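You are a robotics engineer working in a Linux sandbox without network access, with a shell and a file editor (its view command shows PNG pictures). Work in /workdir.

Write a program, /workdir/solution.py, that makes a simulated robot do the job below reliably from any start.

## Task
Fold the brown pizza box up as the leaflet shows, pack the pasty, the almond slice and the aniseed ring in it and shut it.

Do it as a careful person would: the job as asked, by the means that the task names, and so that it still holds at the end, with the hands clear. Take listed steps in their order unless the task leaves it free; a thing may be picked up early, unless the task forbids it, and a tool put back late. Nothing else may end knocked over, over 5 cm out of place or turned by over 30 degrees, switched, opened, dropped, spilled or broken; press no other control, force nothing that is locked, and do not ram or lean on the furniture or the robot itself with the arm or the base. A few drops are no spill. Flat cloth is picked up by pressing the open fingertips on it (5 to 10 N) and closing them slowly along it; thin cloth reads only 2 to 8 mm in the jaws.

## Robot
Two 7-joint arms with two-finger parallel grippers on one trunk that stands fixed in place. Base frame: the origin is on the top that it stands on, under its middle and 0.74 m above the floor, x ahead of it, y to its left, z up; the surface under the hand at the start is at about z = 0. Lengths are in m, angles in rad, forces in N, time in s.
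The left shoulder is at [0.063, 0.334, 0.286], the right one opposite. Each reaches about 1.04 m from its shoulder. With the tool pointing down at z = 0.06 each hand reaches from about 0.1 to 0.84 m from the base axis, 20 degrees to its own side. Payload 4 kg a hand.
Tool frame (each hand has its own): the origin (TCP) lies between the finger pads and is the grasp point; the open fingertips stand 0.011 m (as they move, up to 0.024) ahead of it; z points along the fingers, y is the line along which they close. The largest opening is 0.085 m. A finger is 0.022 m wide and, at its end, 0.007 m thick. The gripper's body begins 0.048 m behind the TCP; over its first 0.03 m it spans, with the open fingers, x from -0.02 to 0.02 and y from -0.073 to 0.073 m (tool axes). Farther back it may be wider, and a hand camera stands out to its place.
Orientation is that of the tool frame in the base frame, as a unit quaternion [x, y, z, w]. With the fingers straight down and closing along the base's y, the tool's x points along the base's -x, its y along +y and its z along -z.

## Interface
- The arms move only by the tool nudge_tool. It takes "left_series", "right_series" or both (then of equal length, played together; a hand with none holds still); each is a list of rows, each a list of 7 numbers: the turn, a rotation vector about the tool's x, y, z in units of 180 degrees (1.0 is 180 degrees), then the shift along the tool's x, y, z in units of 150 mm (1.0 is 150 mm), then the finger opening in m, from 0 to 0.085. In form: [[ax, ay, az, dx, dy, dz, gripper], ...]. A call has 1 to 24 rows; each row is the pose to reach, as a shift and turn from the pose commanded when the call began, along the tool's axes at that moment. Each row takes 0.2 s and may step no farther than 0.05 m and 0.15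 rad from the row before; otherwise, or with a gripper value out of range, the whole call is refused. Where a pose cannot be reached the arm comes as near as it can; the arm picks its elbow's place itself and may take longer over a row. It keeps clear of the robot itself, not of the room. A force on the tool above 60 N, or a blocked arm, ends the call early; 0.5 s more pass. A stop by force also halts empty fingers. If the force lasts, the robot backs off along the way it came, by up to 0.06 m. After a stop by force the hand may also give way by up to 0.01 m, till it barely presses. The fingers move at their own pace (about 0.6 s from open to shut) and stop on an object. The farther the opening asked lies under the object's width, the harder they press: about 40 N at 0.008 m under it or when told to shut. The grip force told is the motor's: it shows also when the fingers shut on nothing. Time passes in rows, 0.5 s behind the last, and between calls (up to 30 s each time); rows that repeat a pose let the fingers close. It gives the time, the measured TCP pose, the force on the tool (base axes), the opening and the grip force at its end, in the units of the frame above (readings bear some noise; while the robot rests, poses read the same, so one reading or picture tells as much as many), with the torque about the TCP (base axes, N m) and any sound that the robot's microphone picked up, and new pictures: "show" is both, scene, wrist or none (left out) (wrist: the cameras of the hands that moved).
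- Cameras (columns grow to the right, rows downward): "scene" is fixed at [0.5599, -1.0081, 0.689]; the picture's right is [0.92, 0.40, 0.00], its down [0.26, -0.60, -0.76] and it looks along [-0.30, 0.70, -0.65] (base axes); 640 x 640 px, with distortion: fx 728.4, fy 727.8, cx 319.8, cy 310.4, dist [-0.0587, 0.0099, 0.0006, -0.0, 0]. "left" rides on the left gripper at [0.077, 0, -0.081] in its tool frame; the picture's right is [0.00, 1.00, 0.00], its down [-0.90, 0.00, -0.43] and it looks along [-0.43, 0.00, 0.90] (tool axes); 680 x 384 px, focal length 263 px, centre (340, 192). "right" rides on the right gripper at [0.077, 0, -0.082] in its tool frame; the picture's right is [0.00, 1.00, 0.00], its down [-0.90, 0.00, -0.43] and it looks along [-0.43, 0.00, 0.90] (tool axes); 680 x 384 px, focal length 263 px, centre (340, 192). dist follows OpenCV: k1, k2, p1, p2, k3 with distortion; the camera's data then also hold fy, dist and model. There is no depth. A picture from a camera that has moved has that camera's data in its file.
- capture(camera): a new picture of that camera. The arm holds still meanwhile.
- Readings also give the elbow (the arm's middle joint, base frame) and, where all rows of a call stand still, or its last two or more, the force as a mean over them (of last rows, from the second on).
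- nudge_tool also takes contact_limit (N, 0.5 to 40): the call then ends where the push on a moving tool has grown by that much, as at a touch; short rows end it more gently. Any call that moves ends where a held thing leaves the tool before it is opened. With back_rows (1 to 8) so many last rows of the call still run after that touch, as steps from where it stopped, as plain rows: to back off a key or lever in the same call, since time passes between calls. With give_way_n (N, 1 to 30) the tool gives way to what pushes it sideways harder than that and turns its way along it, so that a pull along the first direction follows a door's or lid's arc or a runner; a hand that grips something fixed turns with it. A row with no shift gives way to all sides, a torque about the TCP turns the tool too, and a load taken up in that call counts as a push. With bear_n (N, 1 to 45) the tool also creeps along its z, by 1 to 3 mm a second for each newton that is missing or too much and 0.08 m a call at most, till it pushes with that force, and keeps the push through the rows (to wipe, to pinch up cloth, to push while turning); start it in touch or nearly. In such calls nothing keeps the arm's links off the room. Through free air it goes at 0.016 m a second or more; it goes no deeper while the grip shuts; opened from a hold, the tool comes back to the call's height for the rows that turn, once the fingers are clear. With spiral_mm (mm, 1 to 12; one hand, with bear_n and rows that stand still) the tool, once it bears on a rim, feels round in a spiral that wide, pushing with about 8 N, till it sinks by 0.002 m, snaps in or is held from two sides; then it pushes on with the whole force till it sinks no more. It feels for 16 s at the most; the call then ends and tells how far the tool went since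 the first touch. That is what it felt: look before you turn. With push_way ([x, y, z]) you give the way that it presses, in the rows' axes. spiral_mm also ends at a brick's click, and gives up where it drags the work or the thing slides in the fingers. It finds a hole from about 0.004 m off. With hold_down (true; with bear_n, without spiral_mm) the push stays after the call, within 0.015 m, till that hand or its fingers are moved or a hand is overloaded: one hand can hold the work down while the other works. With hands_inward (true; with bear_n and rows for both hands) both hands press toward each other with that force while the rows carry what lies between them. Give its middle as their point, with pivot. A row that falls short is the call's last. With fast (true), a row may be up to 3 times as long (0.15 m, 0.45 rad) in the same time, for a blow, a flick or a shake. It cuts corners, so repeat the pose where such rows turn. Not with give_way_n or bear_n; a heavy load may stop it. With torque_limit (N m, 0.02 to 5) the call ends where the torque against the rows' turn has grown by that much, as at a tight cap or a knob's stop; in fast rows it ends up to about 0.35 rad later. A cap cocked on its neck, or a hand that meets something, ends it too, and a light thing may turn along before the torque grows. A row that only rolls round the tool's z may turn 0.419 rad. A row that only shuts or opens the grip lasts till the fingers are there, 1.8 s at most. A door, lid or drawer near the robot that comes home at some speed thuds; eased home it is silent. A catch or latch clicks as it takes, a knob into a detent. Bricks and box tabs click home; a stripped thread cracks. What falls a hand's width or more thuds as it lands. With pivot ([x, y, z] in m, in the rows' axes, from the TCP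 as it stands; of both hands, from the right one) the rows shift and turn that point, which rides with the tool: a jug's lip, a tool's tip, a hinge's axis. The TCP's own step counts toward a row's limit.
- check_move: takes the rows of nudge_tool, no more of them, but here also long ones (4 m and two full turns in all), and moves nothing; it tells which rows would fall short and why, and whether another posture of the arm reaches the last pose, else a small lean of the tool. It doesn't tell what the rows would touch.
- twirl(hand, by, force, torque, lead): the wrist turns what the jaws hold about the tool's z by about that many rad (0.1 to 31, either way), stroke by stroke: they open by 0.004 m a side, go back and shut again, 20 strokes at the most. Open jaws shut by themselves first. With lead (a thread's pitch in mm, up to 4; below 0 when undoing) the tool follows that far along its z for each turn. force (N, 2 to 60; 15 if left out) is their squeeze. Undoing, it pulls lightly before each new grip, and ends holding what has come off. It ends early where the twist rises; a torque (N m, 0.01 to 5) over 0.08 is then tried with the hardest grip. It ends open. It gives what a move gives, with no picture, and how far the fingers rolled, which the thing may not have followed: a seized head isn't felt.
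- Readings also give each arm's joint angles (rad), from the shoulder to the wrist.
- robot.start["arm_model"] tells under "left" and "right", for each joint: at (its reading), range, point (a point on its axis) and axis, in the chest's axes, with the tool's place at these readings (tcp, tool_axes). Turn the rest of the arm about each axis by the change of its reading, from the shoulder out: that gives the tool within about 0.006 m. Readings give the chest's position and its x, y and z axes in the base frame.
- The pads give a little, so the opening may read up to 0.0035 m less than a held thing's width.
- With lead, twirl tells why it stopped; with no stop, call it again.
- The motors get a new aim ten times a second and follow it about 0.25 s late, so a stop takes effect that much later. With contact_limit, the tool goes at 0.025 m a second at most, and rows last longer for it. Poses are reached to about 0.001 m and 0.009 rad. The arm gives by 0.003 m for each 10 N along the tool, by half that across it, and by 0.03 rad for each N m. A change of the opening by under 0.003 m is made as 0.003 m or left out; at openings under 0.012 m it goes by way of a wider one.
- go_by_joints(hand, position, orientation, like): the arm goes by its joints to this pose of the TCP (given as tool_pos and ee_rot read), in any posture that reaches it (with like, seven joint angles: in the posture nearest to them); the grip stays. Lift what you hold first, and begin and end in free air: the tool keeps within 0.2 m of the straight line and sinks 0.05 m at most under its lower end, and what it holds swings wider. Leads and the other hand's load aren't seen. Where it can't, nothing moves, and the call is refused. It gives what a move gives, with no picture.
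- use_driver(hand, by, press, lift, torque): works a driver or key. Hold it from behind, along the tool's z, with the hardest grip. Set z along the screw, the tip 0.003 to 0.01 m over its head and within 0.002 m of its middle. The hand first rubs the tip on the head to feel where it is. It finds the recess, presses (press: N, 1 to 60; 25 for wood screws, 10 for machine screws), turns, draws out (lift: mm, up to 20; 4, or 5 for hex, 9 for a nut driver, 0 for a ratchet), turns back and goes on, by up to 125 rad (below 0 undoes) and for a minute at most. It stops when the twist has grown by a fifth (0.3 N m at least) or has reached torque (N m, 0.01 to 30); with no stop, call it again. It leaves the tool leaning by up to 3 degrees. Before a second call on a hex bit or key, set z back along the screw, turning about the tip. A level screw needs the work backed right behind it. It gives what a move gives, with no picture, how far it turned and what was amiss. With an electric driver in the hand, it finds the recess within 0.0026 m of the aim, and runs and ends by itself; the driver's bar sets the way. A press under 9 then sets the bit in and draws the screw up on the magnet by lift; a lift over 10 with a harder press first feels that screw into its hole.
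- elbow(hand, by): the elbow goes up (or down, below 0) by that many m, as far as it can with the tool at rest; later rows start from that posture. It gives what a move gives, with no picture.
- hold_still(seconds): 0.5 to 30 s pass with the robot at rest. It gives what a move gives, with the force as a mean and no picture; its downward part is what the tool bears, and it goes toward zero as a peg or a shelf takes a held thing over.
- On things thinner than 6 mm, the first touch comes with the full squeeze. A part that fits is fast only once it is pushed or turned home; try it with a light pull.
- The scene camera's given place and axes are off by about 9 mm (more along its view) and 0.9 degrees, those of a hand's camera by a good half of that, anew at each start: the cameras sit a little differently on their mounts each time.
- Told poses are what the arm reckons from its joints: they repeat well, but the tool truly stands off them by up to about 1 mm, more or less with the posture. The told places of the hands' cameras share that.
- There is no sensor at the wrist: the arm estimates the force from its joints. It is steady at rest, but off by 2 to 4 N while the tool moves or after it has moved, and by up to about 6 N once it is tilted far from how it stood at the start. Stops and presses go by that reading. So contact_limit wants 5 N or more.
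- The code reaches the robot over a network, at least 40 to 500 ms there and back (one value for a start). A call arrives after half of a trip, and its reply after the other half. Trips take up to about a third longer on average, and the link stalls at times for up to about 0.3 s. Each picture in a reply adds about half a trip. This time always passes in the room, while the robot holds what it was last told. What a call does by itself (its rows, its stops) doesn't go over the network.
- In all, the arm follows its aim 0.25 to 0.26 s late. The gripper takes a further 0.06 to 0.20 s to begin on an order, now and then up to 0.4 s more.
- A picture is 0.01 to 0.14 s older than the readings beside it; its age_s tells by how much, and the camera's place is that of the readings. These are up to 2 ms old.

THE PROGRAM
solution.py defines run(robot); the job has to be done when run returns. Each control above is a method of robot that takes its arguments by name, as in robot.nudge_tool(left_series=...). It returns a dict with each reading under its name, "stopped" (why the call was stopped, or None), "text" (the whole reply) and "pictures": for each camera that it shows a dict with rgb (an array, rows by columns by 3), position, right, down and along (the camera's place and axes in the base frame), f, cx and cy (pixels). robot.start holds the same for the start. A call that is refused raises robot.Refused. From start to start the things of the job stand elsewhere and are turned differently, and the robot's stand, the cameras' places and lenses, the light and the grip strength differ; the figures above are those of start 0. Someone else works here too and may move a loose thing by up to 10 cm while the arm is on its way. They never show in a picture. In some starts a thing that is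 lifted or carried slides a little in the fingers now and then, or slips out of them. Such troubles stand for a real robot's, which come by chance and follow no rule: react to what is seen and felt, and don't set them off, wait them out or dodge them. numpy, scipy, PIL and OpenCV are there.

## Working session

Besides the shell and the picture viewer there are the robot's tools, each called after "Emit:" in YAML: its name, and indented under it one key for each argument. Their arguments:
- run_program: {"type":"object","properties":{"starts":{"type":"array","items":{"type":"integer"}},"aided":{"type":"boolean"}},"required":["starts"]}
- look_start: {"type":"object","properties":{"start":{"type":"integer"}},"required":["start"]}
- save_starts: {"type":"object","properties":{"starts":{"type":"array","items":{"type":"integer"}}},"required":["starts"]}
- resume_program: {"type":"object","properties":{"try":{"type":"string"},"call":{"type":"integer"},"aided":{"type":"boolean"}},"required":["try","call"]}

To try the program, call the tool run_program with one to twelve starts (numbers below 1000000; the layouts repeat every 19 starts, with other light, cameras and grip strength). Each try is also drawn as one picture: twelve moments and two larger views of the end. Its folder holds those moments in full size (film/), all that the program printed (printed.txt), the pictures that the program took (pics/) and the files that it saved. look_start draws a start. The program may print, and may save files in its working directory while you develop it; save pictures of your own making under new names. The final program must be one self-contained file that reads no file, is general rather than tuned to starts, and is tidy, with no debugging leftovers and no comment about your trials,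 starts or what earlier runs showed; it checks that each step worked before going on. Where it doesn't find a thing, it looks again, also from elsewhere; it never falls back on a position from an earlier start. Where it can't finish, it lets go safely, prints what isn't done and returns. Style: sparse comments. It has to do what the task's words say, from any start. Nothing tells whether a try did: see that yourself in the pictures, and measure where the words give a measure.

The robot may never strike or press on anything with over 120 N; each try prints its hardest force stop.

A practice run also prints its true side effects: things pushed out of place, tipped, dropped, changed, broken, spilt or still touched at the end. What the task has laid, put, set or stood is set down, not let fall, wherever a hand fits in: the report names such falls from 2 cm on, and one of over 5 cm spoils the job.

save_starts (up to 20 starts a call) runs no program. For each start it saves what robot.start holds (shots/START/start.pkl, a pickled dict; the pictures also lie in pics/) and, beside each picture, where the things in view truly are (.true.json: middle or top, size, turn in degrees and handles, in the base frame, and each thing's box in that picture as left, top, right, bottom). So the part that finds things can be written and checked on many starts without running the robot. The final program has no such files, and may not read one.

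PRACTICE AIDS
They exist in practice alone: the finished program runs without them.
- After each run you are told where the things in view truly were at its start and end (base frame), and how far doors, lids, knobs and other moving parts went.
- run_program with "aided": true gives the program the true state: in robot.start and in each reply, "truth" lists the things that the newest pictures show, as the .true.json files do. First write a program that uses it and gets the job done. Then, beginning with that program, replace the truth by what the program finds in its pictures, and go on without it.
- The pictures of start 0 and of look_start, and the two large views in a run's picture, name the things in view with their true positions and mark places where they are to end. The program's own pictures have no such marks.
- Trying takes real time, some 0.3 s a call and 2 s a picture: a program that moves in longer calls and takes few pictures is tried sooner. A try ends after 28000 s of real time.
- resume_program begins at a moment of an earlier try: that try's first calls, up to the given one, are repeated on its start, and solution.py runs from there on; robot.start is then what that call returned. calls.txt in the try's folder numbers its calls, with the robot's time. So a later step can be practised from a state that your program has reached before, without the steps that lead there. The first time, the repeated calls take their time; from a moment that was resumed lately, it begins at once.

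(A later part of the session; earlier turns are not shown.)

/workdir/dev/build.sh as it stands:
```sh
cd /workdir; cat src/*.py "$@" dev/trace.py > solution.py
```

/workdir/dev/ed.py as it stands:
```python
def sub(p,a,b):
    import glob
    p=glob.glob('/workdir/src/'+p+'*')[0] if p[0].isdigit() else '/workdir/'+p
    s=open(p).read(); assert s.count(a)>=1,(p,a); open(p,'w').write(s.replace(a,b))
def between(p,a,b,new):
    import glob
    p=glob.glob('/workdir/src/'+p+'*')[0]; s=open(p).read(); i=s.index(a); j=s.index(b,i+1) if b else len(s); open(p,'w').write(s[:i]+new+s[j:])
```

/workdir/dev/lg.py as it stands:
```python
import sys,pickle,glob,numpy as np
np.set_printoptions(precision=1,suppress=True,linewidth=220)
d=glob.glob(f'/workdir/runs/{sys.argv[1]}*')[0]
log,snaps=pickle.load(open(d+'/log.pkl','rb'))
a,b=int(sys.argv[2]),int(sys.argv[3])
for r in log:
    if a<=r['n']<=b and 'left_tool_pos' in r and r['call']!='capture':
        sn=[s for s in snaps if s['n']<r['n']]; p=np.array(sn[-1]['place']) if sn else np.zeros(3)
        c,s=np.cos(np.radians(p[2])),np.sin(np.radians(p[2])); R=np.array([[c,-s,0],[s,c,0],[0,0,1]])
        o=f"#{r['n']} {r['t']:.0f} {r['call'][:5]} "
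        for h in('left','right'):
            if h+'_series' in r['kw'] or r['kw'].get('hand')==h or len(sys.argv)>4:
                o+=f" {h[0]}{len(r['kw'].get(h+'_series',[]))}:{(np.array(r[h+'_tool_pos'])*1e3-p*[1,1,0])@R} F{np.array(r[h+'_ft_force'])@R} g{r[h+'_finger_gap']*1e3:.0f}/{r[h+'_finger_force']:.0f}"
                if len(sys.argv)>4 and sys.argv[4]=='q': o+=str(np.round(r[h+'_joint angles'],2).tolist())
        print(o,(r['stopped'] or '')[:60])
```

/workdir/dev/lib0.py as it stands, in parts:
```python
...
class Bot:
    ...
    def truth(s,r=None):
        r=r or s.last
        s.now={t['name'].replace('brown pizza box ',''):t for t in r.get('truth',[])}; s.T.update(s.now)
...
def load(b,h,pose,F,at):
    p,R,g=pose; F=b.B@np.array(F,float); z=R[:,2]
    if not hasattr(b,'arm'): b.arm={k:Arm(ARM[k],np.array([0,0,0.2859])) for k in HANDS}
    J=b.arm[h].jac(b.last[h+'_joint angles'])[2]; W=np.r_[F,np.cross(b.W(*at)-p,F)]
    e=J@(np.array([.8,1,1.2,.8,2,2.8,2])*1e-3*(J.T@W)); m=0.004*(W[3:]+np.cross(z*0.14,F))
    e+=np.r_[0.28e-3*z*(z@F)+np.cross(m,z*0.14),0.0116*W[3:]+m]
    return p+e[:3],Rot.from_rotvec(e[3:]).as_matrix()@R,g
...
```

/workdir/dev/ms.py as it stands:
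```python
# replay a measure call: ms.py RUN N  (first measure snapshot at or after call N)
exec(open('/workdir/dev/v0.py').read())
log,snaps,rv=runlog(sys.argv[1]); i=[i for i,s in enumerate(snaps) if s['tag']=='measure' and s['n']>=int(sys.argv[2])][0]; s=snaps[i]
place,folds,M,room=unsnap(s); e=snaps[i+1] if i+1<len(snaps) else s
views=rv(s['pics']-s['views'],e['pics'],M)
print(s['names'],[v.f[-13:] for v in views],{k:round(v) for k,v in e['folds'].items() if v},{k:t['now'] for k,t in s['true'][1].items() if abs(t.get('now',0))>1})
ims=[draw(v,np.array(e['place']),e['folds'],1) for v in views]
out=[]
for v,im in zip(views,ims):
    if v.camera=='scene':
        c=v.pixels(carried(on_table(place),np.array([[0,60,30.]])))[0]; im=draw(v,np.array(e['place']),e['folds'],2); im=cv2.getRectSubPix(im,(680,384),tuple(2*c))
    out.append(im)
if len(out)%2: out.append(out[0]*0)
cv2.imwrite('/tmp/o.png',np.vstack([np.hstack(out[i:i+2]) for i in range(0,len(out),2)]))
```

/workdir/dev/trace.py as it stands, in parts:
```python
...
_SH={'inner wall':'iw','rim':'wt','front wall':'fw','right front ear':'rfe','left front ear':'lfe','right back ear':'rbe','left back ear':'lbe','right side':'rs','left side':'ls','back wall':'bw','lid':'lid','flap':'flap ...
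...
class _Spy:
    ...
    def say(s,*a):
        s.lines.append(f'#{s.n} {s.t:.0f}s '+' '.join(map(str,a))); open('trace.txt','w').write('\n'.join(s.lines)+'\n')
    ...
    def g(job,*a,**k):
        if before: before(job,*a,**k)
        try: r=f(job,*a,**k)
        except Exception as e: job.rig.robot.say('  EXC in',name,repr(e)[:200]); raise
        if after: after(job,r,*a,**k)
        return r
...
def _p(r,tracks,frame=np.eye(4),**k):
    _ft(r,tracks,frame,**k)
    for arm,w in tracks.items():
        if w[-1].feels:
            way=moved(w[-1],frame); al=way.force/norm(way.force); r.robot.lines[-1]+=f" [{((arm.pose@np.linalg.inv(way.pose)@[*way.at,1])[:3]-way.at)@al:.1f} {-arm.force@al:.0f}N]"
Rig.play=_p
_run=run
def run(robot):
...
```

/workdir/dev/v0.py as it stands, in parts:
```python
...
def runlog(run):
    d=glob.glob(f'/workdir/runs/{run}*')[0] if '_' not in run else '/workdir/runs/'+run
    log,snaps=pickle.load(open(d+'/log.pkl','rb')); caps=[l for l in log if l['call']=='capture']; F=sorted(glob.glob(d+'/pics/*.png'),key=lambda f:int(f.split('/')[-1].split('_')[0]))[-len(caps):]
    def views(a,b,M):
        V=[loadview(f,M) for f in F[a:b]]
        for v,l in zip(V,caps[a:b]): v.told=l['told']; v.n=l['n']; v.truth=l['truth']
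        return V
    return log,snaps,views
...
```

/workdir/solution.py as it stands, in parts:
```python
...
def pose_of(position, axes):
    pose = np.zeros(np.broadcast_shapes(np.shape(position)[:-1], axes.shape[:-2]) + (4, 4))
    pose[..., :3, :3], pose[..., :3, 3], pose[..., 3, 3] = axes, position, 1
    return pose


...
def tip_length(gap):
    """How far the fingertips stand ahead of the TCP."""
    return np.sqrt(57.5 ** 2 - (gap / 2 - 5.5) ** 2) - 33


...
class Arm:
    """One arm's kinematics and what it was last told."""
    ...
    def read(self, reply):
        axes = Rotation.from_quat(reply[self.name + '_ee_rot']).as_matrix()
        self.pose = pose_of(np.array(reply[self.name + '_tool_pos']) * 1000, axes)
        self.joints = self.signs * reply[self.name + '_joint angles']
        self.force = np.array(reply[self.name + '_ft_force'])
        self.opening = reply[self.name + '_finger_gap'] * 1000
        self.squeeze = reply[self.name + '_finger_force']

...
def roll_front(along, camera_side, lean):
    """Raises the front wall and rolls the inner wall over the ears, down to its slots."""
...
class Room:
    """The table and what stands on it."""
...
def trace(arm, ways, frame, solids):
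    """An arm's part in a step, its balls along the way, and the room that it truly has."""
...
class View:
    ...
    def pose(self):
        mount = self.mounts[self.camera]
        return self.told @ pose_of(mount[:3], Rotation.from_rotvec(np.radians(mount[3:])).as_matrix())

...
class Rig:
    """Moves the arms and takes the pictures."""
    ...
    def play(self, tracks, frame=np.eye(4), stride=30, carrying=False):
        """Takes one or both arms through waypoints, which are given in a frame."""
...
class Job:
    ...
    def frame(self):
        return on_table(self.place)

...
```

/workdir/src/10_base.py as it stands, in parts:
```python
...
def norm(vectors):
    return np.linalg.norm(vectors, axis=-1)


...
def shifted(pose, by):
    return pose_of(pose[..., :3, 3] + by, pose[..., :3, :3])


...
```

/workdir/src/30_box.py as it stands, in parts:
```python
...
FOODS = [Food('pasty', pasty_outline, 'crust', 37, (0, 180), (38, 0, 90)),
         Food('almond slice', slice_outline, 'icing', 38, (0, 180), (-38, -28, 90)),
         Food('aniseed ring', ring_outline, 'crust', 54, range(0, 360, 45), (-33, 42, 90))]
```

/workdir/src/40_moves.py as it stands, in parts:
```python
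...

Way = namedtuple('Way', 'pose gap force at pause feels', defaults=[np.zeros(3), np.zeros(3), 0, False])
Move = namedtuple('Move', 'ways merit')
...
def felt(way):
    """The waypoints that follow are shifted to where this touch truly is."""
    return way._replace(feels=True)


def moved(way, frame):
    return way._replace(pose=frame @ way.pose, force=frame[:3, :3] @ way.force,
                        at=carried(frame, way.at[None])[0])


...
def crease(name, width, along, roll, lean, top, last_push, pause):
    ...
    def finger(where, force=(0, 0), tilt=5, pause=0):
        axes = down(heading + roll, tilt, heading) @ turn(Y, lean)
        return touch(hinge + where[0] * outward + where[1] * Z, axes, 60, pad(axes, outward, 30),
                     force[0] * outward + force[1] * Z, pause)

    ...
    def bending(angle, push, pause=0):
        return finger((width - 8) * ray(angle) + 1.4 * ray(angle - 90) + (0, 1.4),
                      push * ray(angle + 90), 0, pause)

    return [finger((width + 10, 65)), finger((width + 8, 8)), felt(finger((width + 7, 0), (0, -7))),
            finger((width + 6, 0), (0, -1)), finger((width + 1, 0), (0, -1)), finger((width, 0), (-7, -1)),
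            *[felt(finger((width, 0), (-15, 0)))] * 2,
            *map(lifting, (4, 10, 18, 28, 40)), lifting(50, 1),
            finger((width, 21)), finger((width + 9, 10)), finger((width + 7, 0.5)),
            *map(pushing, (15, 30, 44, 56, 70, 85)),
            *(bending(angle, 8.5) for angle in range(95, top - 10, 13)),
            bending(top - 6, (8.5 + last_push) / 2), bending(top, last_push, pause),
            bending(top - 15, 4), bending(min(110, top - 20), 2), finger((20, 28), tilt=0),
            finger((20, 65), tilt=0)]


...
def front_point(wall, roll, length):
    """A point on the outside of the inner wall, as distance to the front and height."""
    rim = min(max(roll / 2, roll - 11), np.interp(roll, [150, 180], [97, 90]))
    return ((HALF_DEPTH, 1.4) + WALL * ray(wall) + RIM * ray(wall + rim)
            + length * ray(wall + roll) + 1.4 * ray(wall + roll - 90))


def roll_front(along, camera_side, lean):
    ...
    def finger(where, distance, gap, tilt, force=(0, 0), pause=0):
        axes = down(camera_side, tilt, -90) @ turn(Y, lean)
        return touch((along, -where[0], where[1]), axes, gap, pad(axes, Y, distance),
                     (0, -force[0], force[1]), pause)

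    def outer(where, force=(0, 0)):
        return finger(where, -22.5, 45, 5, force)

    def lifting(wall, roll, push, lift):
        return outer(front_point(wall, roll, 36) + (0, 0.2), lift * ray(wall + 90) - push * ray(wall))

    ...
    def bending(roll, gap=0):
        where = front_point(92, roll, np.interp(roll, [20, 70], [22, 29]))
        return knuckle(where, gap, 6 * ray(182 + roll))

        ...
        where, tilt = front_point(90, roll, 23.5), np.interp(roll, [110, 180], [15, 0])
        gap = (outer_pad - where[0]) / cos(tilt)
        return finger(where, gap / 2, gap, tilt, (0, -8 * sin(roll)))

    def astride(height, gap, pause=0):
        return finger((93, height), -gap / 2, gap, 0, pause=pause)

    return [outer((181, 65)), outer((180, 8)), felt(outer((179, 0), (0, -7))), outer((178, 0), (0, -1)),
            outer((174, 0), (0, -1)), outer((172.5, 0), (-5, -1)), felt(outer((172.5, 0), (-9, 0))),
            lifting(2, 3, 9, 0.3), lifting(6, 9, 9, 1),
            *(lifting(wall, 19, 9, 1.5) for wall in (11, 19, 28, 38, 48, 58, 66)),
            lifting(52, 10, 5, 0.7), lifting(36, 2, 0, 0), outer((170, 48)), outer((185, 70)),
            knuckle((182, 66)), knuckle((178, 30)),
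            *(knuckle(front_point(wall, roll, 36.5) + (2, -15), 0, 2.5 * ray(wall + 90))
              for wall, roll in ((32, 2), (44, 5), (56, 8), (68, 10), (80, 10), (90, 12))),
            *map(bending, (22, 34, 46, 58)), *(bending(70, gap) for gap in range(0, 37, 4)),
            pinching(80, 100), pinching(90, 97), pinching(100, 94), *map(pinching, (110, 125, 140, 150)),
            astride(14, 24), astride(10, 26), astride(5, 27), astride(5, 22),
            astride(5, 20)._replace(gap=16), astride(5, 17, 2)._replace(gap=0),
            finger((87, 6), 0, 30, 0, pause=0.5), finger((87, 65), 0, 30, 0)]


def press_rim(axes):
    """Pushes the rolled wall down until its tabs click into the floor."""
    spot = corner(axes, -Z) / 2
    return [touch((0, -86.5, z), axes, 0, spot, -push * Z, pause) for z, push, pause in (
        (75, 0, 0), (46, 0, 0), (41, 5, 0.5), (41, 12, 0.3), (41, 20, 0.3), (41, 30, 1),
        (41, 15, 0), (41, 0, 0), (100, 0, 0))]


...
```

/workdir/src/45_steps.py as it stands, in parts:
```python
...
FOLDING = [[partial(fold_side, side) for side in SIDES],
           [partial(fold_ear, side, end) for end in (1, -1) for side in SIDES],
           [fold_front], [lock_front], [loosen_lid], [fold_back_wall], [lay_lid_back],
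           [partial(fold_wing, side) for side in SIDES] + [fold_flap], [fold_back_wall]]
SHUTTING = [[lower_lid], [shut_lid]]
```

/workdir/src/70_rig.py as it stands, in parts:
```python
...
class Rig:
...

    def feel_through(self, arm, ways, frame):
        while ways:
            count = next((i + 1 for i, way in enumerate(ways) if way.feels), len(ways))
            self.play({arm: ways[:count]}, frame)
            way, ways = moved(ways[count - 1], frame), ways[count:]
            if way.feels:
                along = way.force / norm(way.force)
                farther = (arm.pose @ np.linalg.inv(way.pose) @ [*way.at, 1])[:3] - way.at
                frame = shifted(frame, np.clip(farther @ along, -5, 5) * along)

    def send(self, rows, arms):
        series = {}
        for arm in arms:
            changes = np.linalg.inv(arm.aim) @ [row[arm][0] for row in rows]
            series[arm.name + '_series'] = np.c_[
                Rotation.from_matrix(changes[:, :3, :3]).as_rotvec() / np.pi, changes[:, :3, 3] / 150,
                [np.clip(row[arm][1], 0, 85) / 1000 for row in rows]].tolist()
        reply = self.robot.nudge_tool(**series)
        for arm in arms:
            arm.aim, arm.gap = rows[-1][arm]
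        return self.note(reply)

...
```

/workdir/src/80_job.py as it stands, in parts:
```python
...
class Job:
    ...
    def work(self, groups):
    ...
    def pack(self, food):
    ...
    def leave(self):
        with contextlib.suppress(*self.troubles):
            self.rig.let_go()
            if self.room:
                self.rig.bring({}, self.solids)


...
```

View /tmp/o.png

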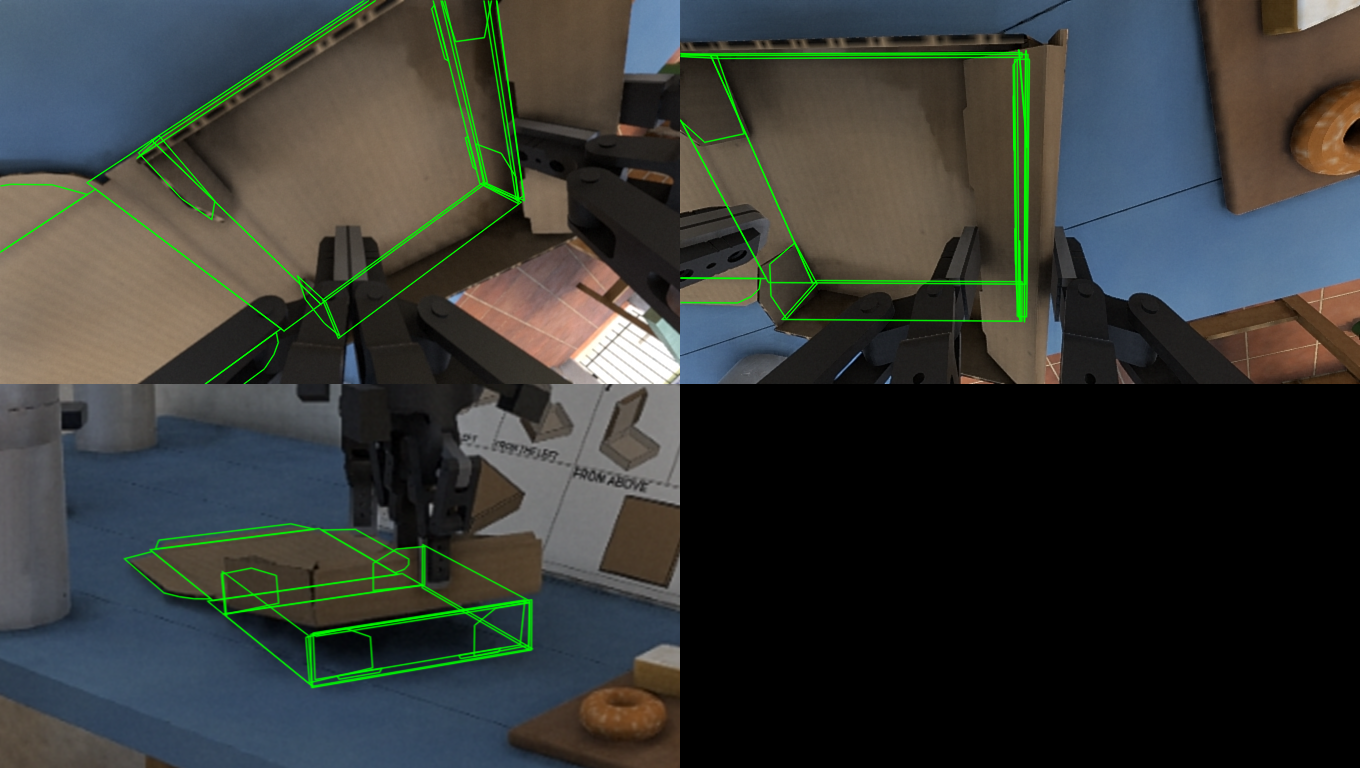

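```bash
cd /workdir; tail -9 runs/019_start1/printed.txt | cut -c1-200; echo; cat runs/020_start1/printed.txt | cut -c1-200; echo; cat dev/e14.py; cat runs/021_start1/printed.txt | cut -c1-200; python - <<'E'
import pickle
log,_=pickle.load(open('runs/039_start1/log.pkl','rb'))
for l in log[127:132]: print(l['n'],{k:l['truth'][k]['now'] for k in ('front wall','rim','inner wall') if k in l['truth']})
E
```

```text
109s look: iw=31 wt=98 fw=91 rfe=93 lfe=92 rbe=-32 lbe=-38 rs=91 ls=91 box[-0.3  0.3  2. ] y17.0 t0 stopped in row 2 (right hand): the held thing left the tool; the commanded pose is now the measured 
a=90 wt=98 iw=56 edge up -13.0 out 6.4 F[-2.4 -1.6  9.9] g18.5 rfe=90 lfe=90 rs=91 ls=91
a=88 wt=98 iw=59 edge up -9.1 out 5.8 F[-0.9  3.4  5.4] g19.2 rfe=89 lfe=89 rs=91 ls=91
112s look: iw=59 wt=98 fw=88 rfe=89 lfe=89 rbe=-32 lbe=-38 rs=91 ls=91 box[-0.6 -0.6  2. ] y17.0 t0
a=88 wt=97 iw=60 edge up -9.1 out 5.9 F[-1.5  3.1  6.3] g19.2 rfe=89 lfe=89 rs=91 ls=91
114s look: iw=60 wt=97 fw=88 rfe=89 lfe=89 rbe=-32 lbe=-38 rs=91 ls=91 box[-0.6 -0.6  2. ] y17.0 t0
a=88 wt=94 iw=59 edge up -5.7 out 5.1 F[-1.   2.4  0.5] g30.4 rfe=89 lfe=89 rs=91 ls=91
a=51 wt=56 iw=33 edge up -26.4 out -28.2 F[-0.9  0.8  0.3] g60.5 rfe=87 lfe=87 rs=90 ls=91
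118s look: iw=33 wt=56 fw=51 rfe=87 lfe=87 rbe=-32 lbe=-38 rs=90 ls=91 box[-1.8 -4.5  2. ] y17.0 t0

112s look: iw=59 wt=97 fw=88 rfe=89 rbe=-32 lbe=-38 rs=91 ls=91 box[0.4 0.1 2. ] y17.0 t0 taken
a=88 wt=98 iw=58 edge up 3.5 out 0.6 F[0.7 2.1 1.7] g26.4 rfe=89 rs=91 ls=91
   grip 1.6
a=90 wt=82 iw=80 edge up 2.5 out 3.0 F[-0.3  1.3  0.5] g20.8 rfe=90 rs=91 ls=91
   grip 14.9
a=90 wt=71 iw=109 edge up 1.2 out 1.1 F[ 0.2 -2.6  0.4] g9.2 rfe=90 rs=91 ls=91
   grip 23.4
a=90 wt=71 iw=109 edge up 1.1 out 0.9 F[ 0.2 -2.9  0.2] g9.2 rfe=90 rs=91 ls=91
a=90 wt=71 iw=109 edge up -0.2 out 3.4 F[ 0.1  2.4 -0.7] g9.2 rfe=90 rs=91 ls=91
   grip 22.9
a=90 wt=71 iw=109 edge up -1.6 out 3.5 F[-0.3  2.  -0.8] g9.2 rfe=90 rs=91 ls=91
   grip 22.8
a=90 wt=71 iw=110 edge up -3.7 out 4.0 F[-0.4  2.1 -1.6] g9.2 rfe=90 rs=91 ls=91
   grip 23.1
a=90 wt=72 iw=109 edge up 1.2 out 3.8 F[-0.5 -0.8  1.2] g9.2 rfe=90 rs=91 ls=91
   grip 23.3
124s look: iw=109 wt=72 fw=90 rfe=90 rbe=-32 lbe=-38 rs=91 ls=91 box[ 0.2 -4.   2. ] y17.0 t0
a=90 wt=75 iw=104 edge up -0.6 out -6.5 F[ 0.  -0.9  0.4] g30.4 rfe=90 rs=91 ls=91
   grip 0.1
a=90 wt=75 iw=103 edge up -84.2 out -21.1 F[-0.2 -0.7 -0.2] g60.5 rfe=90 rs=91 ls=91
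   grip 0.0
127s look: iw=103 wt=76 fw=90 rbe=-32 lbe=-38 rs=91 ls=91 box[ 0.5 -3.1  2. ] y17.0 t0

def run(robot):
    b=Bot(robot); look(b); b.setbox()
    def go(*w): b.path({'right':list(w)}); rel(b)
    T=lambda z,F: load(b,'right',b.pose((0,-86,z),down(0),0),(0,0,-F),(0,-86,z))
    go(*[T(60,0)]*4,T(45,0))
    for F in (5,10,15,20,25,32,40): go(T(41,F))
    go(T(41,10),T(41,0),T(60,0)); look(b,'right','scene')
128s look: iw=103 wt=76 fw=90 rfe=90 rbe=-32 lbe=-38 rs=91 ls=91 box[0.5 0.3 2. ] y17.0 t0 taken
a=89 wt=76 iw=103 edge up -39.8 out 4.0 F[-0.1 -0.5 -0.5] g0.0 rfe=90 rs=91 ls=91
a=89 wt=81 iw=98 edge up -37.1 out 4.1 F[-0.2 -0.6  5.3] g0.0 rfe=90 rs=91 ls=91 heard: click, click
a=89 wt=81 iw=98 edge up -36.9 out 4.1 F[-1.4 -0.2 10.8] g0.0 rfe=90 rs=91 ls=91
a=89 wt=83 iw=96 edge up -36.9 out 4.0 F[-0.3 -0.1 14.5] g0.0 rfe=90 rs=91 ls=91
a=89 wt=85 iw=94 edge up -36.8 out 3.7 F[-0.8  0.6 17.5] g0.0 rfe=90 rs=91 ls=91
a=90 wt=90 iw=89 edge up -37.1 out 3.1 F[-0.9  0.3 22. ] g0.0 rfe=90 rs=91 ls=91
a=90 wt=94 iw=85 edge up -37.1 out 3.4 F[ 0.6  0.8 26.5] g0.0 rfe=90 rs=91 ls=91
a=90 wt=95 iw=85 edge up -37.0 out 3.1 F[-0.9  0.4 36.8] g0.0 rfe=90 rs=91 ls=91
a=89 wt=94 iw=85 edge up -57.1 out 3.6 F[-0.3 -0.1 -0.8] g0.0 rfe=90 rs=91 ls=91
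138s look: iw=85 wt=94 fw=89 rbe=-32 lbe=-38 rs=91 ls=91 box[0.5 0.3 2. ] y17.0 t0
128 {'front wall': 0.0, 'rim': 0.0, 'inner wall': -0.0}
129 {'front wall': 91.1, 'rim': 16.0, 'inner wall': 11.9}
130 {'front wall': 90.3, 'rim': 97.5, 'inner wall': 55.9}
131 {'front wall': 77.3, 'rim': 51.4, 'inner wall': 79.4}
132 {'front wall': 77.9, 'rim': 46.0, 'inner wall': 86.0}
```

```bash
cd /workdir; cat > dev/resume.py <<'E'
# resume.py RUN CALL xfile : builds solution.py with restore(robot)->job at that call
exec(open('/workdir/dev/v0.py').read())
import os
log,snaps,_=runlog(sys.argv[1]); n=int(sys.argv[2]); s=[s for s in snaps if s['n']<=n][-1]
d=glob.glob(f'/workdir/runs/{sys.argv[1]}*')[0]; st=pickle.load(open(f"/workdir/shots/{int(d.split('start')[-1])%19}/start.pkl",'rb'))
arms=[Arm(h,st) for h in('left','right')]
for l in log:
    if l['n']>n or l['call']=='capture': continue
    last=l
    for a in arms:
        a.read(l); k=l['kw']
        if 'aims' in l: a.aim,a.gap=l['aims'][a.name]; continue
        if l['call']=='go_by_joints' and k['hand']==a.name: a.aim=pose_of(np.array(k['position'])*1e3,Rotation.from_quat(k['orientation']).as_matrix())
        if a.name+'_series' in k: r=np.array(k[a.name+'_series'][-1]); a.aim=a.aim@pose_of(r[3:6]*150,Rotation.from_rotvec(r[:3]*np.pi).as_matrix()); a.gap=r[6]*1e3
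        if l['stopped']: a.aim=a.pose
J=lambda x: json.loads(json.dumps(x,default=lambda o:o.tolist()))
left=[x for x in snaps if x['n']<=n and 'left' in x][-1]['left']
state=J(dict({k:s[k] for k in('place','folds','mounts','room','clicks')},left=left,n=n,aims={a.name:(a.aim,a.gap) for a in arms},start={k:v for k,v in last.items() if k.startswith(('left_','right_','chest'))}|{'arm_model':st['arm_model']}))
open('/tmp/restore.py','w').write(f'''

_S={state!r}
def restore(robot):
    robot.start=_S['start']; robot.n=_S['n']; job=Job(robot); job.place=np.array(_S['place']); job.folds|=_S['folds']; job.room=Room(*map(np.array,_S['room']))
    job.rig.mounts.update({{k:np.array(v) for k,v in _S['mounts'].items()}}); job.rig.clicks=_S['clicks']
    for a in job.arms: a.aim,a.gap=np.array(_S['aims'][a.name][0]),_S['aims'][a.name][1]
    robot.say('RESUME'); return job
def rest_of(job,groups):
    L=_S['left']; g=[list(x) for x in groups[len(groups)-len(L):]]; g[0]=[m for m in g[0] if m(job.folds).name in L[0]]; return g
def show(job,arm,tag=''):
    s=job.rig.robot; R=job.frame[:3,:3]
    s.say(tag,(arm.pose[:3,3]+tip_length(arm.opening)*arm.pose[:3,2]-job.frame[:3,3])@R,'F',arm.force@R,f'g{{arm.opening:.1f}}/{{arm.squeeze:.0f}}',' '.join(f"{{_SH[k]}}={{t['now']:.0f}}" for k,t in s.truth.items() if k in _WATCH and t['n']==s.n))
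''')
os.system('sh /workdir/dev/build.sh /tmp/restore.py '+' '.join(sys.argv[3:]))
E
python - <<'E'
exec(open('dev/ed.py').read())
sub('dev/trace.py',"_run=run",'''_nt=Rig.note
def _n(r,reply):
    _nt(r,reply); r.robot.log[-1]['aims']={a.name:(a.aim,a.gap) for a in r.arms}; return reply
Rig.note=_n
_run=run''')
E
cat > dev/x2.py <<'E'
_WATCH=('front wall','rim','inner wall')
def run(robot):
    job=restore(robot); L,R=job.arms; rig=job.rig; rig.views('right')
    F=job.frame@pose_of((0,2,0),np.eye(3)); W=roll_front(0,0,0)
    show(job,R)
    rig.play({R:W[-7:-2]},F); show(job,R,'squeezed'); rig.views()
    rig.play({R:W[-3:-2]},F); show(job,R,'squeezed')
    rig.play({R:W[-2:-1]},F); show(job,R,'open')
E
python dev/resume.py 039 130 dev/x2.py
```

```text
(no output)
```

Emit:
resume_program:
  try: "039_start1"
  call: 130
  aided: true

```text
start 1: the program ran to its end; ended at 325 s after 7 calls; force stops 0; side effects: bake box is still touched; picture: runs/040_start1/film.png
truly, at the start (base frame, m): brown pizza box middle [0.345, -0.419, 0.002], turned 17.0 degrees; pasty middle [0.609, -0.513, 0.023], turned 137.0 degrees; brown pizza box inside top [0.344, -0.417, 0.003], turned 17.0 degrees; almond slice middle [0.553, -0.574, 0.023], turned 137.0 degrees; aniseed ring middle [0.495, -0.637, 0.022], turned 137.0 degrees; brown pizza box inner wall middle [0.391, -0.567, 0.002], turned to 0.0 degrees (shut 90.0, open 0.0); baking board middle [0.553, -0.574, 0.006], turned 137.0 degrees; brown pizza box wall top middle [0.384, -0.546, 0.002], turned to 0.0 degrees (shut 90.0, open 0.0); brown pizza box right front ear middle [0.478, -0.494, 0.002], turned to 0.0 degrees (shut 90.0, open 0.0); brown pizza box front wall middle [0.377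, -0.525, 0.002], turned to -0.0 degrees (shut 90.0, open 0.0); brown pizza box lid flap middle [0.251, -0.116, 0.002], turned to 0.0 degrees (shut 90.0, open 0.0); brown pizza box right lid wing middle [0.372, -0.181, 0.002], turned to 0.0 degrees (shut 90.0, open 0.0); brown pizza box leaflet middle [0.563, -0.186, 0.133], turned -50.0 degrees; brown pizza box left front ear middle [0.277, -0.557, 0.002], turned to 0.0 degrees (shut 90.0, open 0.0); brown pizza box right side middle [0.446, -0.387, 0.002], turned to 0.0 degrees (shut 90.0, open 0.0); brown pizza box lid middle [0.28, -0.212, 0.002], turned to 0.0 degrees (shut 90.0, open 0.0)
truly, at the end (base frame, m): brown pizza box middle [0.344, -0.403, 0.001], turned 23.0 degrees; pasty middle [0.609, -0.513, 0.023], turned 137.0 degrees; brown pizza box inside top [0.344, -0.402, 0.003], turned 23.0 degrees; almond slice middle [0.553, -0.574, 0.023], turned 137.0 degrees; aniseed ring middle [0.495, -0.637, 0.022], turned 137.0 degrees; brown pizza box inner wall middle [0.377, -0.481, 0.023], turned to 104.1 degrees (shut 90.0, open 0.0); brown pizza box front wall middle [0.38, -0.488, 0.021], turned to 89.5 degrees (shut 90.0, open 0.0); brown pizza box wall top middle [0.379, -0.485, 0.041], turned to 74.4 degrees (shut 90.0, open 0.0); brown pizza box right front ear middle [0.437, -0.46, 0.02], turned to 89.5 degrees (shut 90.0, open 0.0); brown pizza box right back ear middle [0.369, -0.296, 0.02], turned to 87.4 degrees (shut 90.0, open 0.0); brown pizza box back wall middle [0.301, -0.301, 0.002], turned to 0.3 degrees (shut 90.0, open 0.0); brown pizza box right side middle [0.424, -0.37, 0.021], turned to 90.7 degrees (shut 90.0, open 0.0); brown pizza box left back ear middle [0.249, -0.345,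 0.021], turned to 83.1 degrees (shut 90.0, open 0.0); brown pizza box left side middle [0.264, -0.437, 0.021], turned to 89.2 degrees (shut 90.0, open 0.0); brown pizza box lid middle [0.26, -0.204, 0.002], turned to -0.3 degrees (shut 90.0, open 0.0); brown pizza box right lid wing middle [0.348, -0.164, 0.002], turned to 0.0 degrees (shut 90.0, open 0.0)
truly, parts that move: brown pizza box inner wall turns from 90 (shut) to 0 (open) degrees: 0 at the start, 0 to 109.5 on the way, 104.1 at the end; brown pizza box wall top turns from 90 (shut) to 0 (open) degrees: 0 at the start, 0 to 97.5 on the way, 74.4 at the end; brown pizza box right front ear turns from 90 (shut) to 0 (open) degrees: 0 at the start, -61 to 144.7 on the way, 89.5 at the end; brown pizza box front wall turns from 90 (shut) to 0 (open) degrees: -0 at the start, -0 to 91.1 on the way, 89.5 at the end; brown pizza box lid flap turns from 90 (shut) to 0 (open) degrees: 0 at the start, 0 to 0 on the way, 0 at the end; brown pizza box right lid wing turns from 90 (shut) to 0 (open) degrees: 0 at the start, 0 to 0 on the way, 0 at the end; brown pizza box left front ear turns from 90 (shut) to 0 (open) degrees: 0 at the start, -37.7 to 142.8 on the way, 89.5 at the end; brown pizza box right side turns from 90 (shut) to 0 (open) degrees: 0 at the start, 0 to 155.4 on the way, 90.7 at the end
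```

```bash
cd /workdir; cat runs/040*/trace.txt
```

```text
#130 0s RESUME
#131 0s  [  0.7 -80.1   8.4] F [ 0.5 -1.3  8.1] g24.1/8 wt=98 iw=56 fw=90
#132 319s squeezed [  0.7 -84.4   8.5] F [ 0.1 -3.8  7.1] g16.4/27 wt=75 iw=93 fw=90
#136 323s squeezed [  0.8 -87.5   8.4] F [-0.7 -7.5  8.7] g9.2/28 wt=71 iw=109 fw=90
#137 325s open [  0.3 -84.6   6.1] F [0.1 0.7 0.5] g30.4/0 wt=74 iw=104 fw=90
```

```bash
cd /workdir; python - <<'E'
exec(open('dev/ed.py').read())
sub('40',"'pose gap force at pause feels', defaults=[np.zeros(3), np.zeros(3), 0, False])","'pose gap force at pause check', defaults=[np.zeros(3), np.zeros(3), 0, None])")
sub('40',"    return way._replace(feels=True)\n",'''    return way._replace(check='touch')


def enforced(way):
    """The waypoints that follow make up for what the hand falls short here."""
    return way._replace(check='place')


def squeezed(way):
    """The fingers shut here for as long as the card gives."""
    return way._replace(check='grip', gap=0)
''')
sub('40',"bending(top, last_push, pause),\n","enforced(bending(top, last_push)),\n            bending(top, last_push, pause), ")
sub('40',"            bending(top - 15, 4), bending(min(110, top - 20), 2), finger((20, 28), tilt=0),\n            finger((20, 65), tilt=0)]","bending(top - 15, 4), bending(min(110, top - 20), 2),\n            finger((20, 28), tilt=0), finger((20, 65), tilt=0)]")
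between('40',"            astride(14, 24)","\n\ndef press_rim","""            astride(14, 24, 0.2), astride(11, 28, 0.4), astride(5, 28, 0.4), astride(5, 22),
            squeezed(astride(5, 15, 2)), finger((87, 6), 0, 30, 0, pause=0.6),
            finger((98, 8), 0, 60, 0, pause=0.6), finger((98, 80), 0, 60, 0)]
""")
between('70',"    def feel_through","    def send(",'''    def feel_through(self, arm, ways, frame):
        while ways:
            count = next((i + 1 for i, way in enumerate(ways) if way.check), len(ways))
            self.play({arm: ways[:count]}, frame)
            way, ways = moved(ways[count - 1], frame), ways[count:]
            if way.check == 'grip':
                opening = np.inf
                while arm.opening < opening - 0.5:
                    opening = arm.opening
                    self.play({arm: [way]})
            elif way.check:
                along = way.force / norm(way.force)
                farther = ((arm.pose @ np.linalg.inv(way.pose) @ [*way.at, 1])[:3] - way.at) @ along
                frame = shifted(frame, np.clip(farther if way.check == 'touch' else -farther, -5, 5) * along)

''')
sub('dev/trace.py',"if w[-1].feels:","if w[-1].check=='grip': r.robot.lines[-1]+=f' g{arm.opening:.1f}'\n        elif w[-1].check:")
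sub('40',"outer((172.5, 0), (-5, -1)), felt(outer((172.5, 0), (-9, 0)))","outer((171.5, 0), (-5, -1)), felt(outer((171.5, 0), (-9, 0)))")
sub('40',"front_point(wall, roll, 36) + (0, 0.2)","front_point(wall, roll, 35) + (0, 0.2)")
E
cat > dev/x3.py <<'E'
def run(robot):
    job=restore(robot)
    try:
        if 'lead' not in str(_S['left']) and 'shut' not in str(_S['left']):
            job.work(rest_of(job,FOLDING))
            for food in FOODS: job.pack(food)
        job.work(SHUTTING)
    finally: job.leave()
E
python dev/resume.py 039 52 dev/x3.py
```

```text
(no output)
```

Emit:
resume_program:
  try: "039_start1"
  call: 52
  aided: true

```text
start 1: the program ran to its end; ended at 578 s after 210 calls; force stops 0; side effects: none; picture: runs/041_start1/film.png
truly, at the start (base frame, m): brown pizza box middle [0.345, -0.419, 0.002], turned 17.0 degrees; pasty middle [0.609, -0.513, 0.023], turned 137.0 degrees; brown pizza box inside top [0.344, -0.417, 0.003], turned 17.0 degrees; almond slice middle [0.553, -0.574, 0.023], turned 137.0 degrees; aniseed ring middle [0.495, -0.637, 0.022], turned 137.0 degrees; brown pizza box inner wall middle [0.391, -0.567, 0.002], turned to 0.0 degrees (shut 90.0, open 0.0); baking board middle [0.553, -0.574, 0.006], turned 137.0 degrees; brown pizza box wall top middle [0.384, -0.546, 0.002], turned to 0.0 degrees (shut 90.0, open 0.0); brown pizza box right front ear middle [0.478, -0.494, 0.002], turned to 0.0 degrees (shut 90.0, open 0.0); brown pizza box front wall middle [0.377, -0.525, 0.002], turned to -0.0 degrees (shut 90.0, open 0.0); brown pizza box lid flap middle [0.251, -0.116, 0.002], turned to 0.0 degrees (shut 90.0, open 0.0); brown pizza box right lid wing middle [0.372, -0.181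, 0.002], turned to 0.0 degrees (shut 90.0, open 0.0); brown pizza box leaflet middle [0.563, -0.186, 0.133], turned -50.0 degrees; brown pizza box left front ear middle [0.277, -0.557, 0.002], turned to 0.0 degrees (shut 90.0, open 0.0); brown pizza box right side middle [0.446, -0.387, 0.002], turned to 0.0 degrees (shut 90.0, open 0.0); brown pizza box lid middle [0.28, -0.212, 0.002], turned to 0.0 degrees (shut 90.0, open 0.0)
truly, at the end (base frame, m): brown pizza box middle [0.436, -0.15, 0.033], turned 135.0 degrees; pasty middle [0.609, -0.513, 0.023], turned 137.0 degrees; brown pizza box inside top [0.435, -0.152, 0.034], turned 135.0 degrees; almond slice middle [0.553, -0.574, 0.023], turned 137.0 degrees; aniseed ring middle [0.495, -0.637, 0.022], turned 137.0 degrees; brown pizza box left lid wing middle [0.351, -0.363, 0.028], turned to 50.6 degrees (shut 90.0, open 0.0); brown pizza box lid flap middle [0.226, -0.359, 0.046], turned to 74.8 degrees (shut 90.0, open 0.0); brown pizza box right side middle [0.371, -0.093, 0.051], turned to 90.8 degrees (shut 90.0, open 0.0); brown pizza box left back ear middle [0.417, -0.26, 0.021], turned to 84.9 degrees (shut 90.0, open 0.0); brown pizza box lid middle [0.288, -0.298, 0.016], turned to 12.1 degrees (shut 90.0, open 0.0); brown pizza box left side middle [0.493, -0.216, 0.051], turned to 90.1 degrees (shut 90.0, open 0.0); brown pizza box wall top middle [0.487, -0.1, 0.098], turned to 89.8 degrees (shut 90.0, open 0.0); brown pizza box front wall middle [0.494, -0.093, 0.081], turned to 89.2 degrees (shut 90.0, open 0.0); brown pizza box inner wall middle [0.489, -0.098, 0.079], turned to 89.1 degrees (shut 90.0, open 0.0); brown pizza box back wall middle [0.361, -0.225, 0.002], turned to 16.8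 degrees (shut 90.0, open 0.0); brown pizza box right lid wing middle [0.223, -0.234, 0.028], turned to 49.7 degrees (shut 90.0, open 0.0)
truly, parts that move: brown pizza box inner wall turns from 90 (shut) to 0 (open) degrees: 0 at the start, 0 to 110.3 on the way, 89.1 at the end; brown pizza box wall top turns from 90 (shut) to 0 (open) degrees: 0 at the start, 0 to 97.5 on the way, 89.8 at the end; brown pizza box right front ear turns from 90 (shut) to 0 (open) degrees: 0 at the start, -61 to 144.9 on the way, 89.5 at the end; brown pizza box front wall turns from 90 (shut) to 0 (open) degrees: -0 at the start, -0 to 90.8 on the way, 89.2 at the end; brown pizza box lid flap turns from 90 (shut) to 0 (open) degrees: 0 at the start, 0 to 161.7 on the way, 74.8 at the end; brown pizza box right lid wing turns from 90 (shut) to 0 (open) degrees: 0 at the start, 0 to 98.6 on the way, 49.7 at the end; brown pizza box left front ear turns from 90 (shut) to 0 (open) degrees: 0 at the start, -70.7 to 145 on the way, 89.5 at the end; brown pizza box right side turns from 90 (shut) to 0 (open) degrees: 0 at the start, 0 to 155.4 on the way, 90.8 at the end
```

```bash
cd /workdir; cat runs/041*/trace.txt
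```

```text
#52 0s RESUME
#52 0s STEP fold up the left side r:at[-133.  -25.] tilt13@-112 cam-89 l:at[22. 25.] tilt38@30 cam30 [0.1 7N] [0.5 12N] [0.2 13N] [-2.8 20N]
#70 195s     True [ 344.3 -404.8   22.9] err[-0.2 -1.  -0.1] rs=91(90) rfe=-32(-34) rbe=-34 ls=95(93) lfe=-39 lbe=-39
#70 195s STEP turn in the right back ear l:at[138. 118.] tilt12@135 cam1 r:at[ -0. -50.] tilt20@-90 cam-90
#84 222s     True [ 344.6 -403.5   22.8] err[ 0.1  0.2 -0.2] rs=89(87) rfe=-32(-34) rbe=86 ls=93 lfe=-38 lbe=-40
#84 222s STEP turn in the left back ear l:at[-143.  118.] tilt25@45 cam-3 r:at[ -0. -50.] tilt20@-90 cam-90
#96 245s     True [ 344.8 -403.5   22.6] err[-0.2  0.2  0.1] rs=89(87) rfe=-31(-34) rbe=86 ls=88 lfe=-38 lbe=92(86)
#96 245s STEP turn in the right front ear r:at[ 136. -118.] tilt0@-180 cam-90 l:at[13. 43.] tilt20@60 cam-30
#108 269s     True [ 346.1 -405.    22.7] err[ 1.1 -1.5  0.1] rs=88(86) rfe=86(84) rbe=84(86) ls=90(88) lfe=-40 lbe=92(86)
#108 269s STEP turn in the left front ear r:at[-136. -118.] tilt0@-180 cam-90 l:at[13. 43.] tilt20@60 cam-30
#120 292s     True [ 345.6 -404.7   22.5] err[ 0.6 -1.2 -0.1] rs=88(86) rfe=87(84) rbe=83(86) ls=91(87) lfe=91(84) lbe=92(86)
#120 292s STEP roll in the front wall r:at[   0. -181.] tilt15@-90 cam0 l:at[13. 43.] tilt20@60 cam-30 [0.0 7N] [1.3 9N] g15.2 g9.2 g9.2
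#139 336s     True [ 345.9 -404.3   22.8] err[ 0.4 -0.8 -0. ] fw=95(90) wt=126(75) iw=61(104) rs=91 rfe=86(90) rbe=85 ls=94(90) lfe=86(90) lbe=87
#139 336s STEP click the tabs home r:at[  0. -86.] tilt0@-180 cam0 l:at[13. 43.] tilt20@60 cam-30
#147 351s   ! heard: click, click
#151 354s     True [ 346.  -404.7   22.8] err[ 0.5 -1.2 -0. ] fw=96(89) wt=97(90) iw=92(89) rs=90 rfe=86 rbe=87 ls=94(90) lfe=87 lbe=84(86)
#151 354s STEP lift the lid off the table l:at[-35. 344.] tilt5@90 cam-0 r:at[25.  0.] tilt20@-0 cam0 [-0.2 10N] [1.7 5N]
#166 380s     True [ 345.3 -401.7   23. ] err[-0.2  1.8  0.2] fw=88 wt=108(90) iw=94(89) bw=1 lid=12 rs=91 rfe=74 rbe=87 ls=91 lfe=74 lbe=91(86)
#166 380s STEP fold up the back wall l:at[  0. 339.] tilt44@90 cam0 r:at[ 22. -25.] tilt38@-30 cam-30
#179 408s     True [ 346.2 -404.3   23. ] err[ 0.5 -0.8  0.2] fw=91(89) wt=119(90) iw=76(89) bw=33(36) lid=41(37) rs=90 rfe=72 rbe=87 ls=94(90) lfe=84(90) lbe=87
#179 408s STEP lay the lid back l:at[  0. 168.] tilt20@90 cam0 r:at[ 22. -25.] tilt38@-30 cam-30
#192 430s     True [ 345.6 -403.1   22.9] err[-0.5  0.5  0. ] fw=89 wt=127(90) iw=67(89) bw=5 lid=14 rs=92(90) rfe=71(90) rbe=87 ls=94(90) lfe=83 lbe=88(86)
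#192 430s STEP crease the right wing r:at[120. 190.] tilt5@-0 cam-90 l:at[-30. 235.] tilt38@150 cam-30 [0.0 7N] [1.1 14N] [0.1 15N] [1.7 8N]
#209 464s     True [ 344.4 -404.3   22.6] err[0.4 0.6 0.2] fw=87 wt=126 iw=68(89) bw=4 lid=15 rs=93(90) rfe=73 rbe=89(86) rw=51 ls=92(90) lfe=79 lbe=87
#209 464s STEP crease the left wing l:at[-120.  228.] tilt13@112 cam-91 r:at[ 18. 180.] tilt38@-60 cam-150 [0.3 5N] [0.5 15N] [0.2 15N] [3.2 7N]
#227 497s     True [ 344.7 -404.9   22.3] err[0.5 0.1 0.4] fw=88(89) wt=125(90) iw=69 bw=3(7) lid=11(6) rs=92 rfe=73 rbe=89(84) rw=48(50) ls=93(90) lfe=78 lbe=87 lw=56(51)
#227 497s STEP fold in the flap l:at[-35. 342.] tilt5@90 cam180 r:at[ 18. 180.] tilt20@-60 cam-60 [-0.3 6N] [0.2 14N] [0.0 15N] [2.0 5N]
#245 537s     True [ 344.9 -405.4   22.3] err[ 0.4 -0.1  0.3] fw=88 wt=124(90) iw=70 bw=3(6) lid=9(6) flap=97(94) rs=94(92) rfe=76 rbe=90(84) rw=49 ls=92(90) lfe=78 lbe=85 lw=53(51)
#245 537s STEP fold up the back wall l:at[  0. 313.] tilt44@90 cam180 r:at[-13. -43.] tilt38@-120 cam-120
#251 548s   look right 400
#255 560s   look left 400
#259 570s   EXC in measure Failed('the box is not in sight')
#259 570s   EXC in attempt Failed('the box is not in sight')
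#262 578s , in run
    try: _run(spy)
         ~~~~^^^^^
  File "solution.py", line 1608, in run
    job.work(rest_of(job,FOLDING))
    ~~~~~~~~^^^^^^^^^^^^^^^^^^^^^^
  File "solution.py", line 1507, in work
    if self.attempt(step, parts):
       ~~~~~~~~~~~~^^^^^^^^^^^^^
  File "solution.py", line 1649, in g
    try: r=f(job,*a,**k)
           ~^^^^^^^^^^^^
  File "solution.py", line 1485, in attempt
    self.measure(rig.views(), self.folds)
    ~~~~~~~~~~~~^^^^^^^^^^^^^^^^^^^^^^^^^
  File "solution.py", line 1649, in g
    try: r=f(job,*a,**k)
           ~^^^^^^^^^^^^
  File "solution.py", line 1429, in measure
    raise Failed('the box is not in sight')
<run_path>.Failed: the box is not in sight
```

```bash
cd /workdir; python dev/lg.py 041 236 249; OMP_NUM_THREADS=1 python dev/ms.py 041 244; cp /tmp/o.png /tmp/o1.png;  OMP_NUM_THREADS=1 python dev/ms.py 041 249; python -c "
import cv2,numpy as np
a=cv2.imread('/tmp/o1.png');b=cv2.imread('/tmp/o.png'); a[384:768,680:]=b[384:768,:680]; cv2.imwrite('/tmp/o.png',a)"
```

```text
#236 518 nudge  l4:[-34.7 303.5  22.1] F[ 0.1 14.4  1.8] g62/8 
#237 520 nudge  l1:[-34.7 303.4  22.1] F[ 0.  14.7  1.8] g62/8 
#238 525 nudge  l24:[-34.7 258.3  35.8] F[-0.4  3.6  2.7] g60/2 
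#239 526 nudge  l3:[-35.  252.5  27.5] F[-1.1  1.8  4.3] g60/2 
#240 532 nudge  l24:[-34.8 252.8  28.3] F[-0.8  0.9  3.5] g60/1 
#241 535 nudge  l12:[-34.6 293.4  86.9] F[-0.6  0.4 -0.2] g60/0 
#242 537 nudge  r7:[ 15.8 182.   91.9] F[ 0.6  0.2 -0.5] g0/32 
#246 541 nudge  l1:[-34.2 294.2  86.4] F[0.  0.9 0.4] g3/36 
#247 544 go_by  l0:[  0.2 332.9  87.8] F[-0.8 -0.4  0.4] g3/35 
#248 548 go_by  r0:[-15.5 -49.2  90.3] F[ 1.1  0.8 -0.6] g0/33 
['flap'] ['/269_left.png', '270_right.png', '271_scene.png'] {'front wall': 88, 'rim': 124, 'inner wall': 70, 'back wall': 3, 'lid': 9, 'flap': 97, 'right side': 94, 'right front ear': 76, 'right back ear': 90, 'right wing': 49, 'left side': 92, 'left front ear': 78, 'left back ear': 85, 'left wing': 53} {'left side': 90.1, 'left back ear': 85.8, 'front wall': 89.2, 'rim': 89.8, 'back wall': 6.0, 'right side': 92.0, 'right back ear': 83.6, 'left wing': 50.8, 'lid': 5.7, 'right wing': 49.9, 'flap': 94.3}
[] ['/275_left.png', '276_right.png', '277_scene.png'] {'front wall': 88, 'rim': 124, 'inner wall': 70, 'back wall': 3, 'lid': 9, 'flap': 97, 'right side': 94, 'right front ear': 76, 'right back ear': 90, 'right wing': 49, 'left side': 92, 'left front ear': 78, 'left back ear': 85, 'left wing': 53} {'left side': 90.1, 'left back ear': 85.7, 'front wall': 89.2, 'rim': 89.8, 'back wall': 6.6, 'inner wall': 89.1, 'right side': 92.0, 'right back ear': 83.6, 'left wing': 50.8, 'lid': 6.1, 'right wing': 49.9, 'flap': 59.6}
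```

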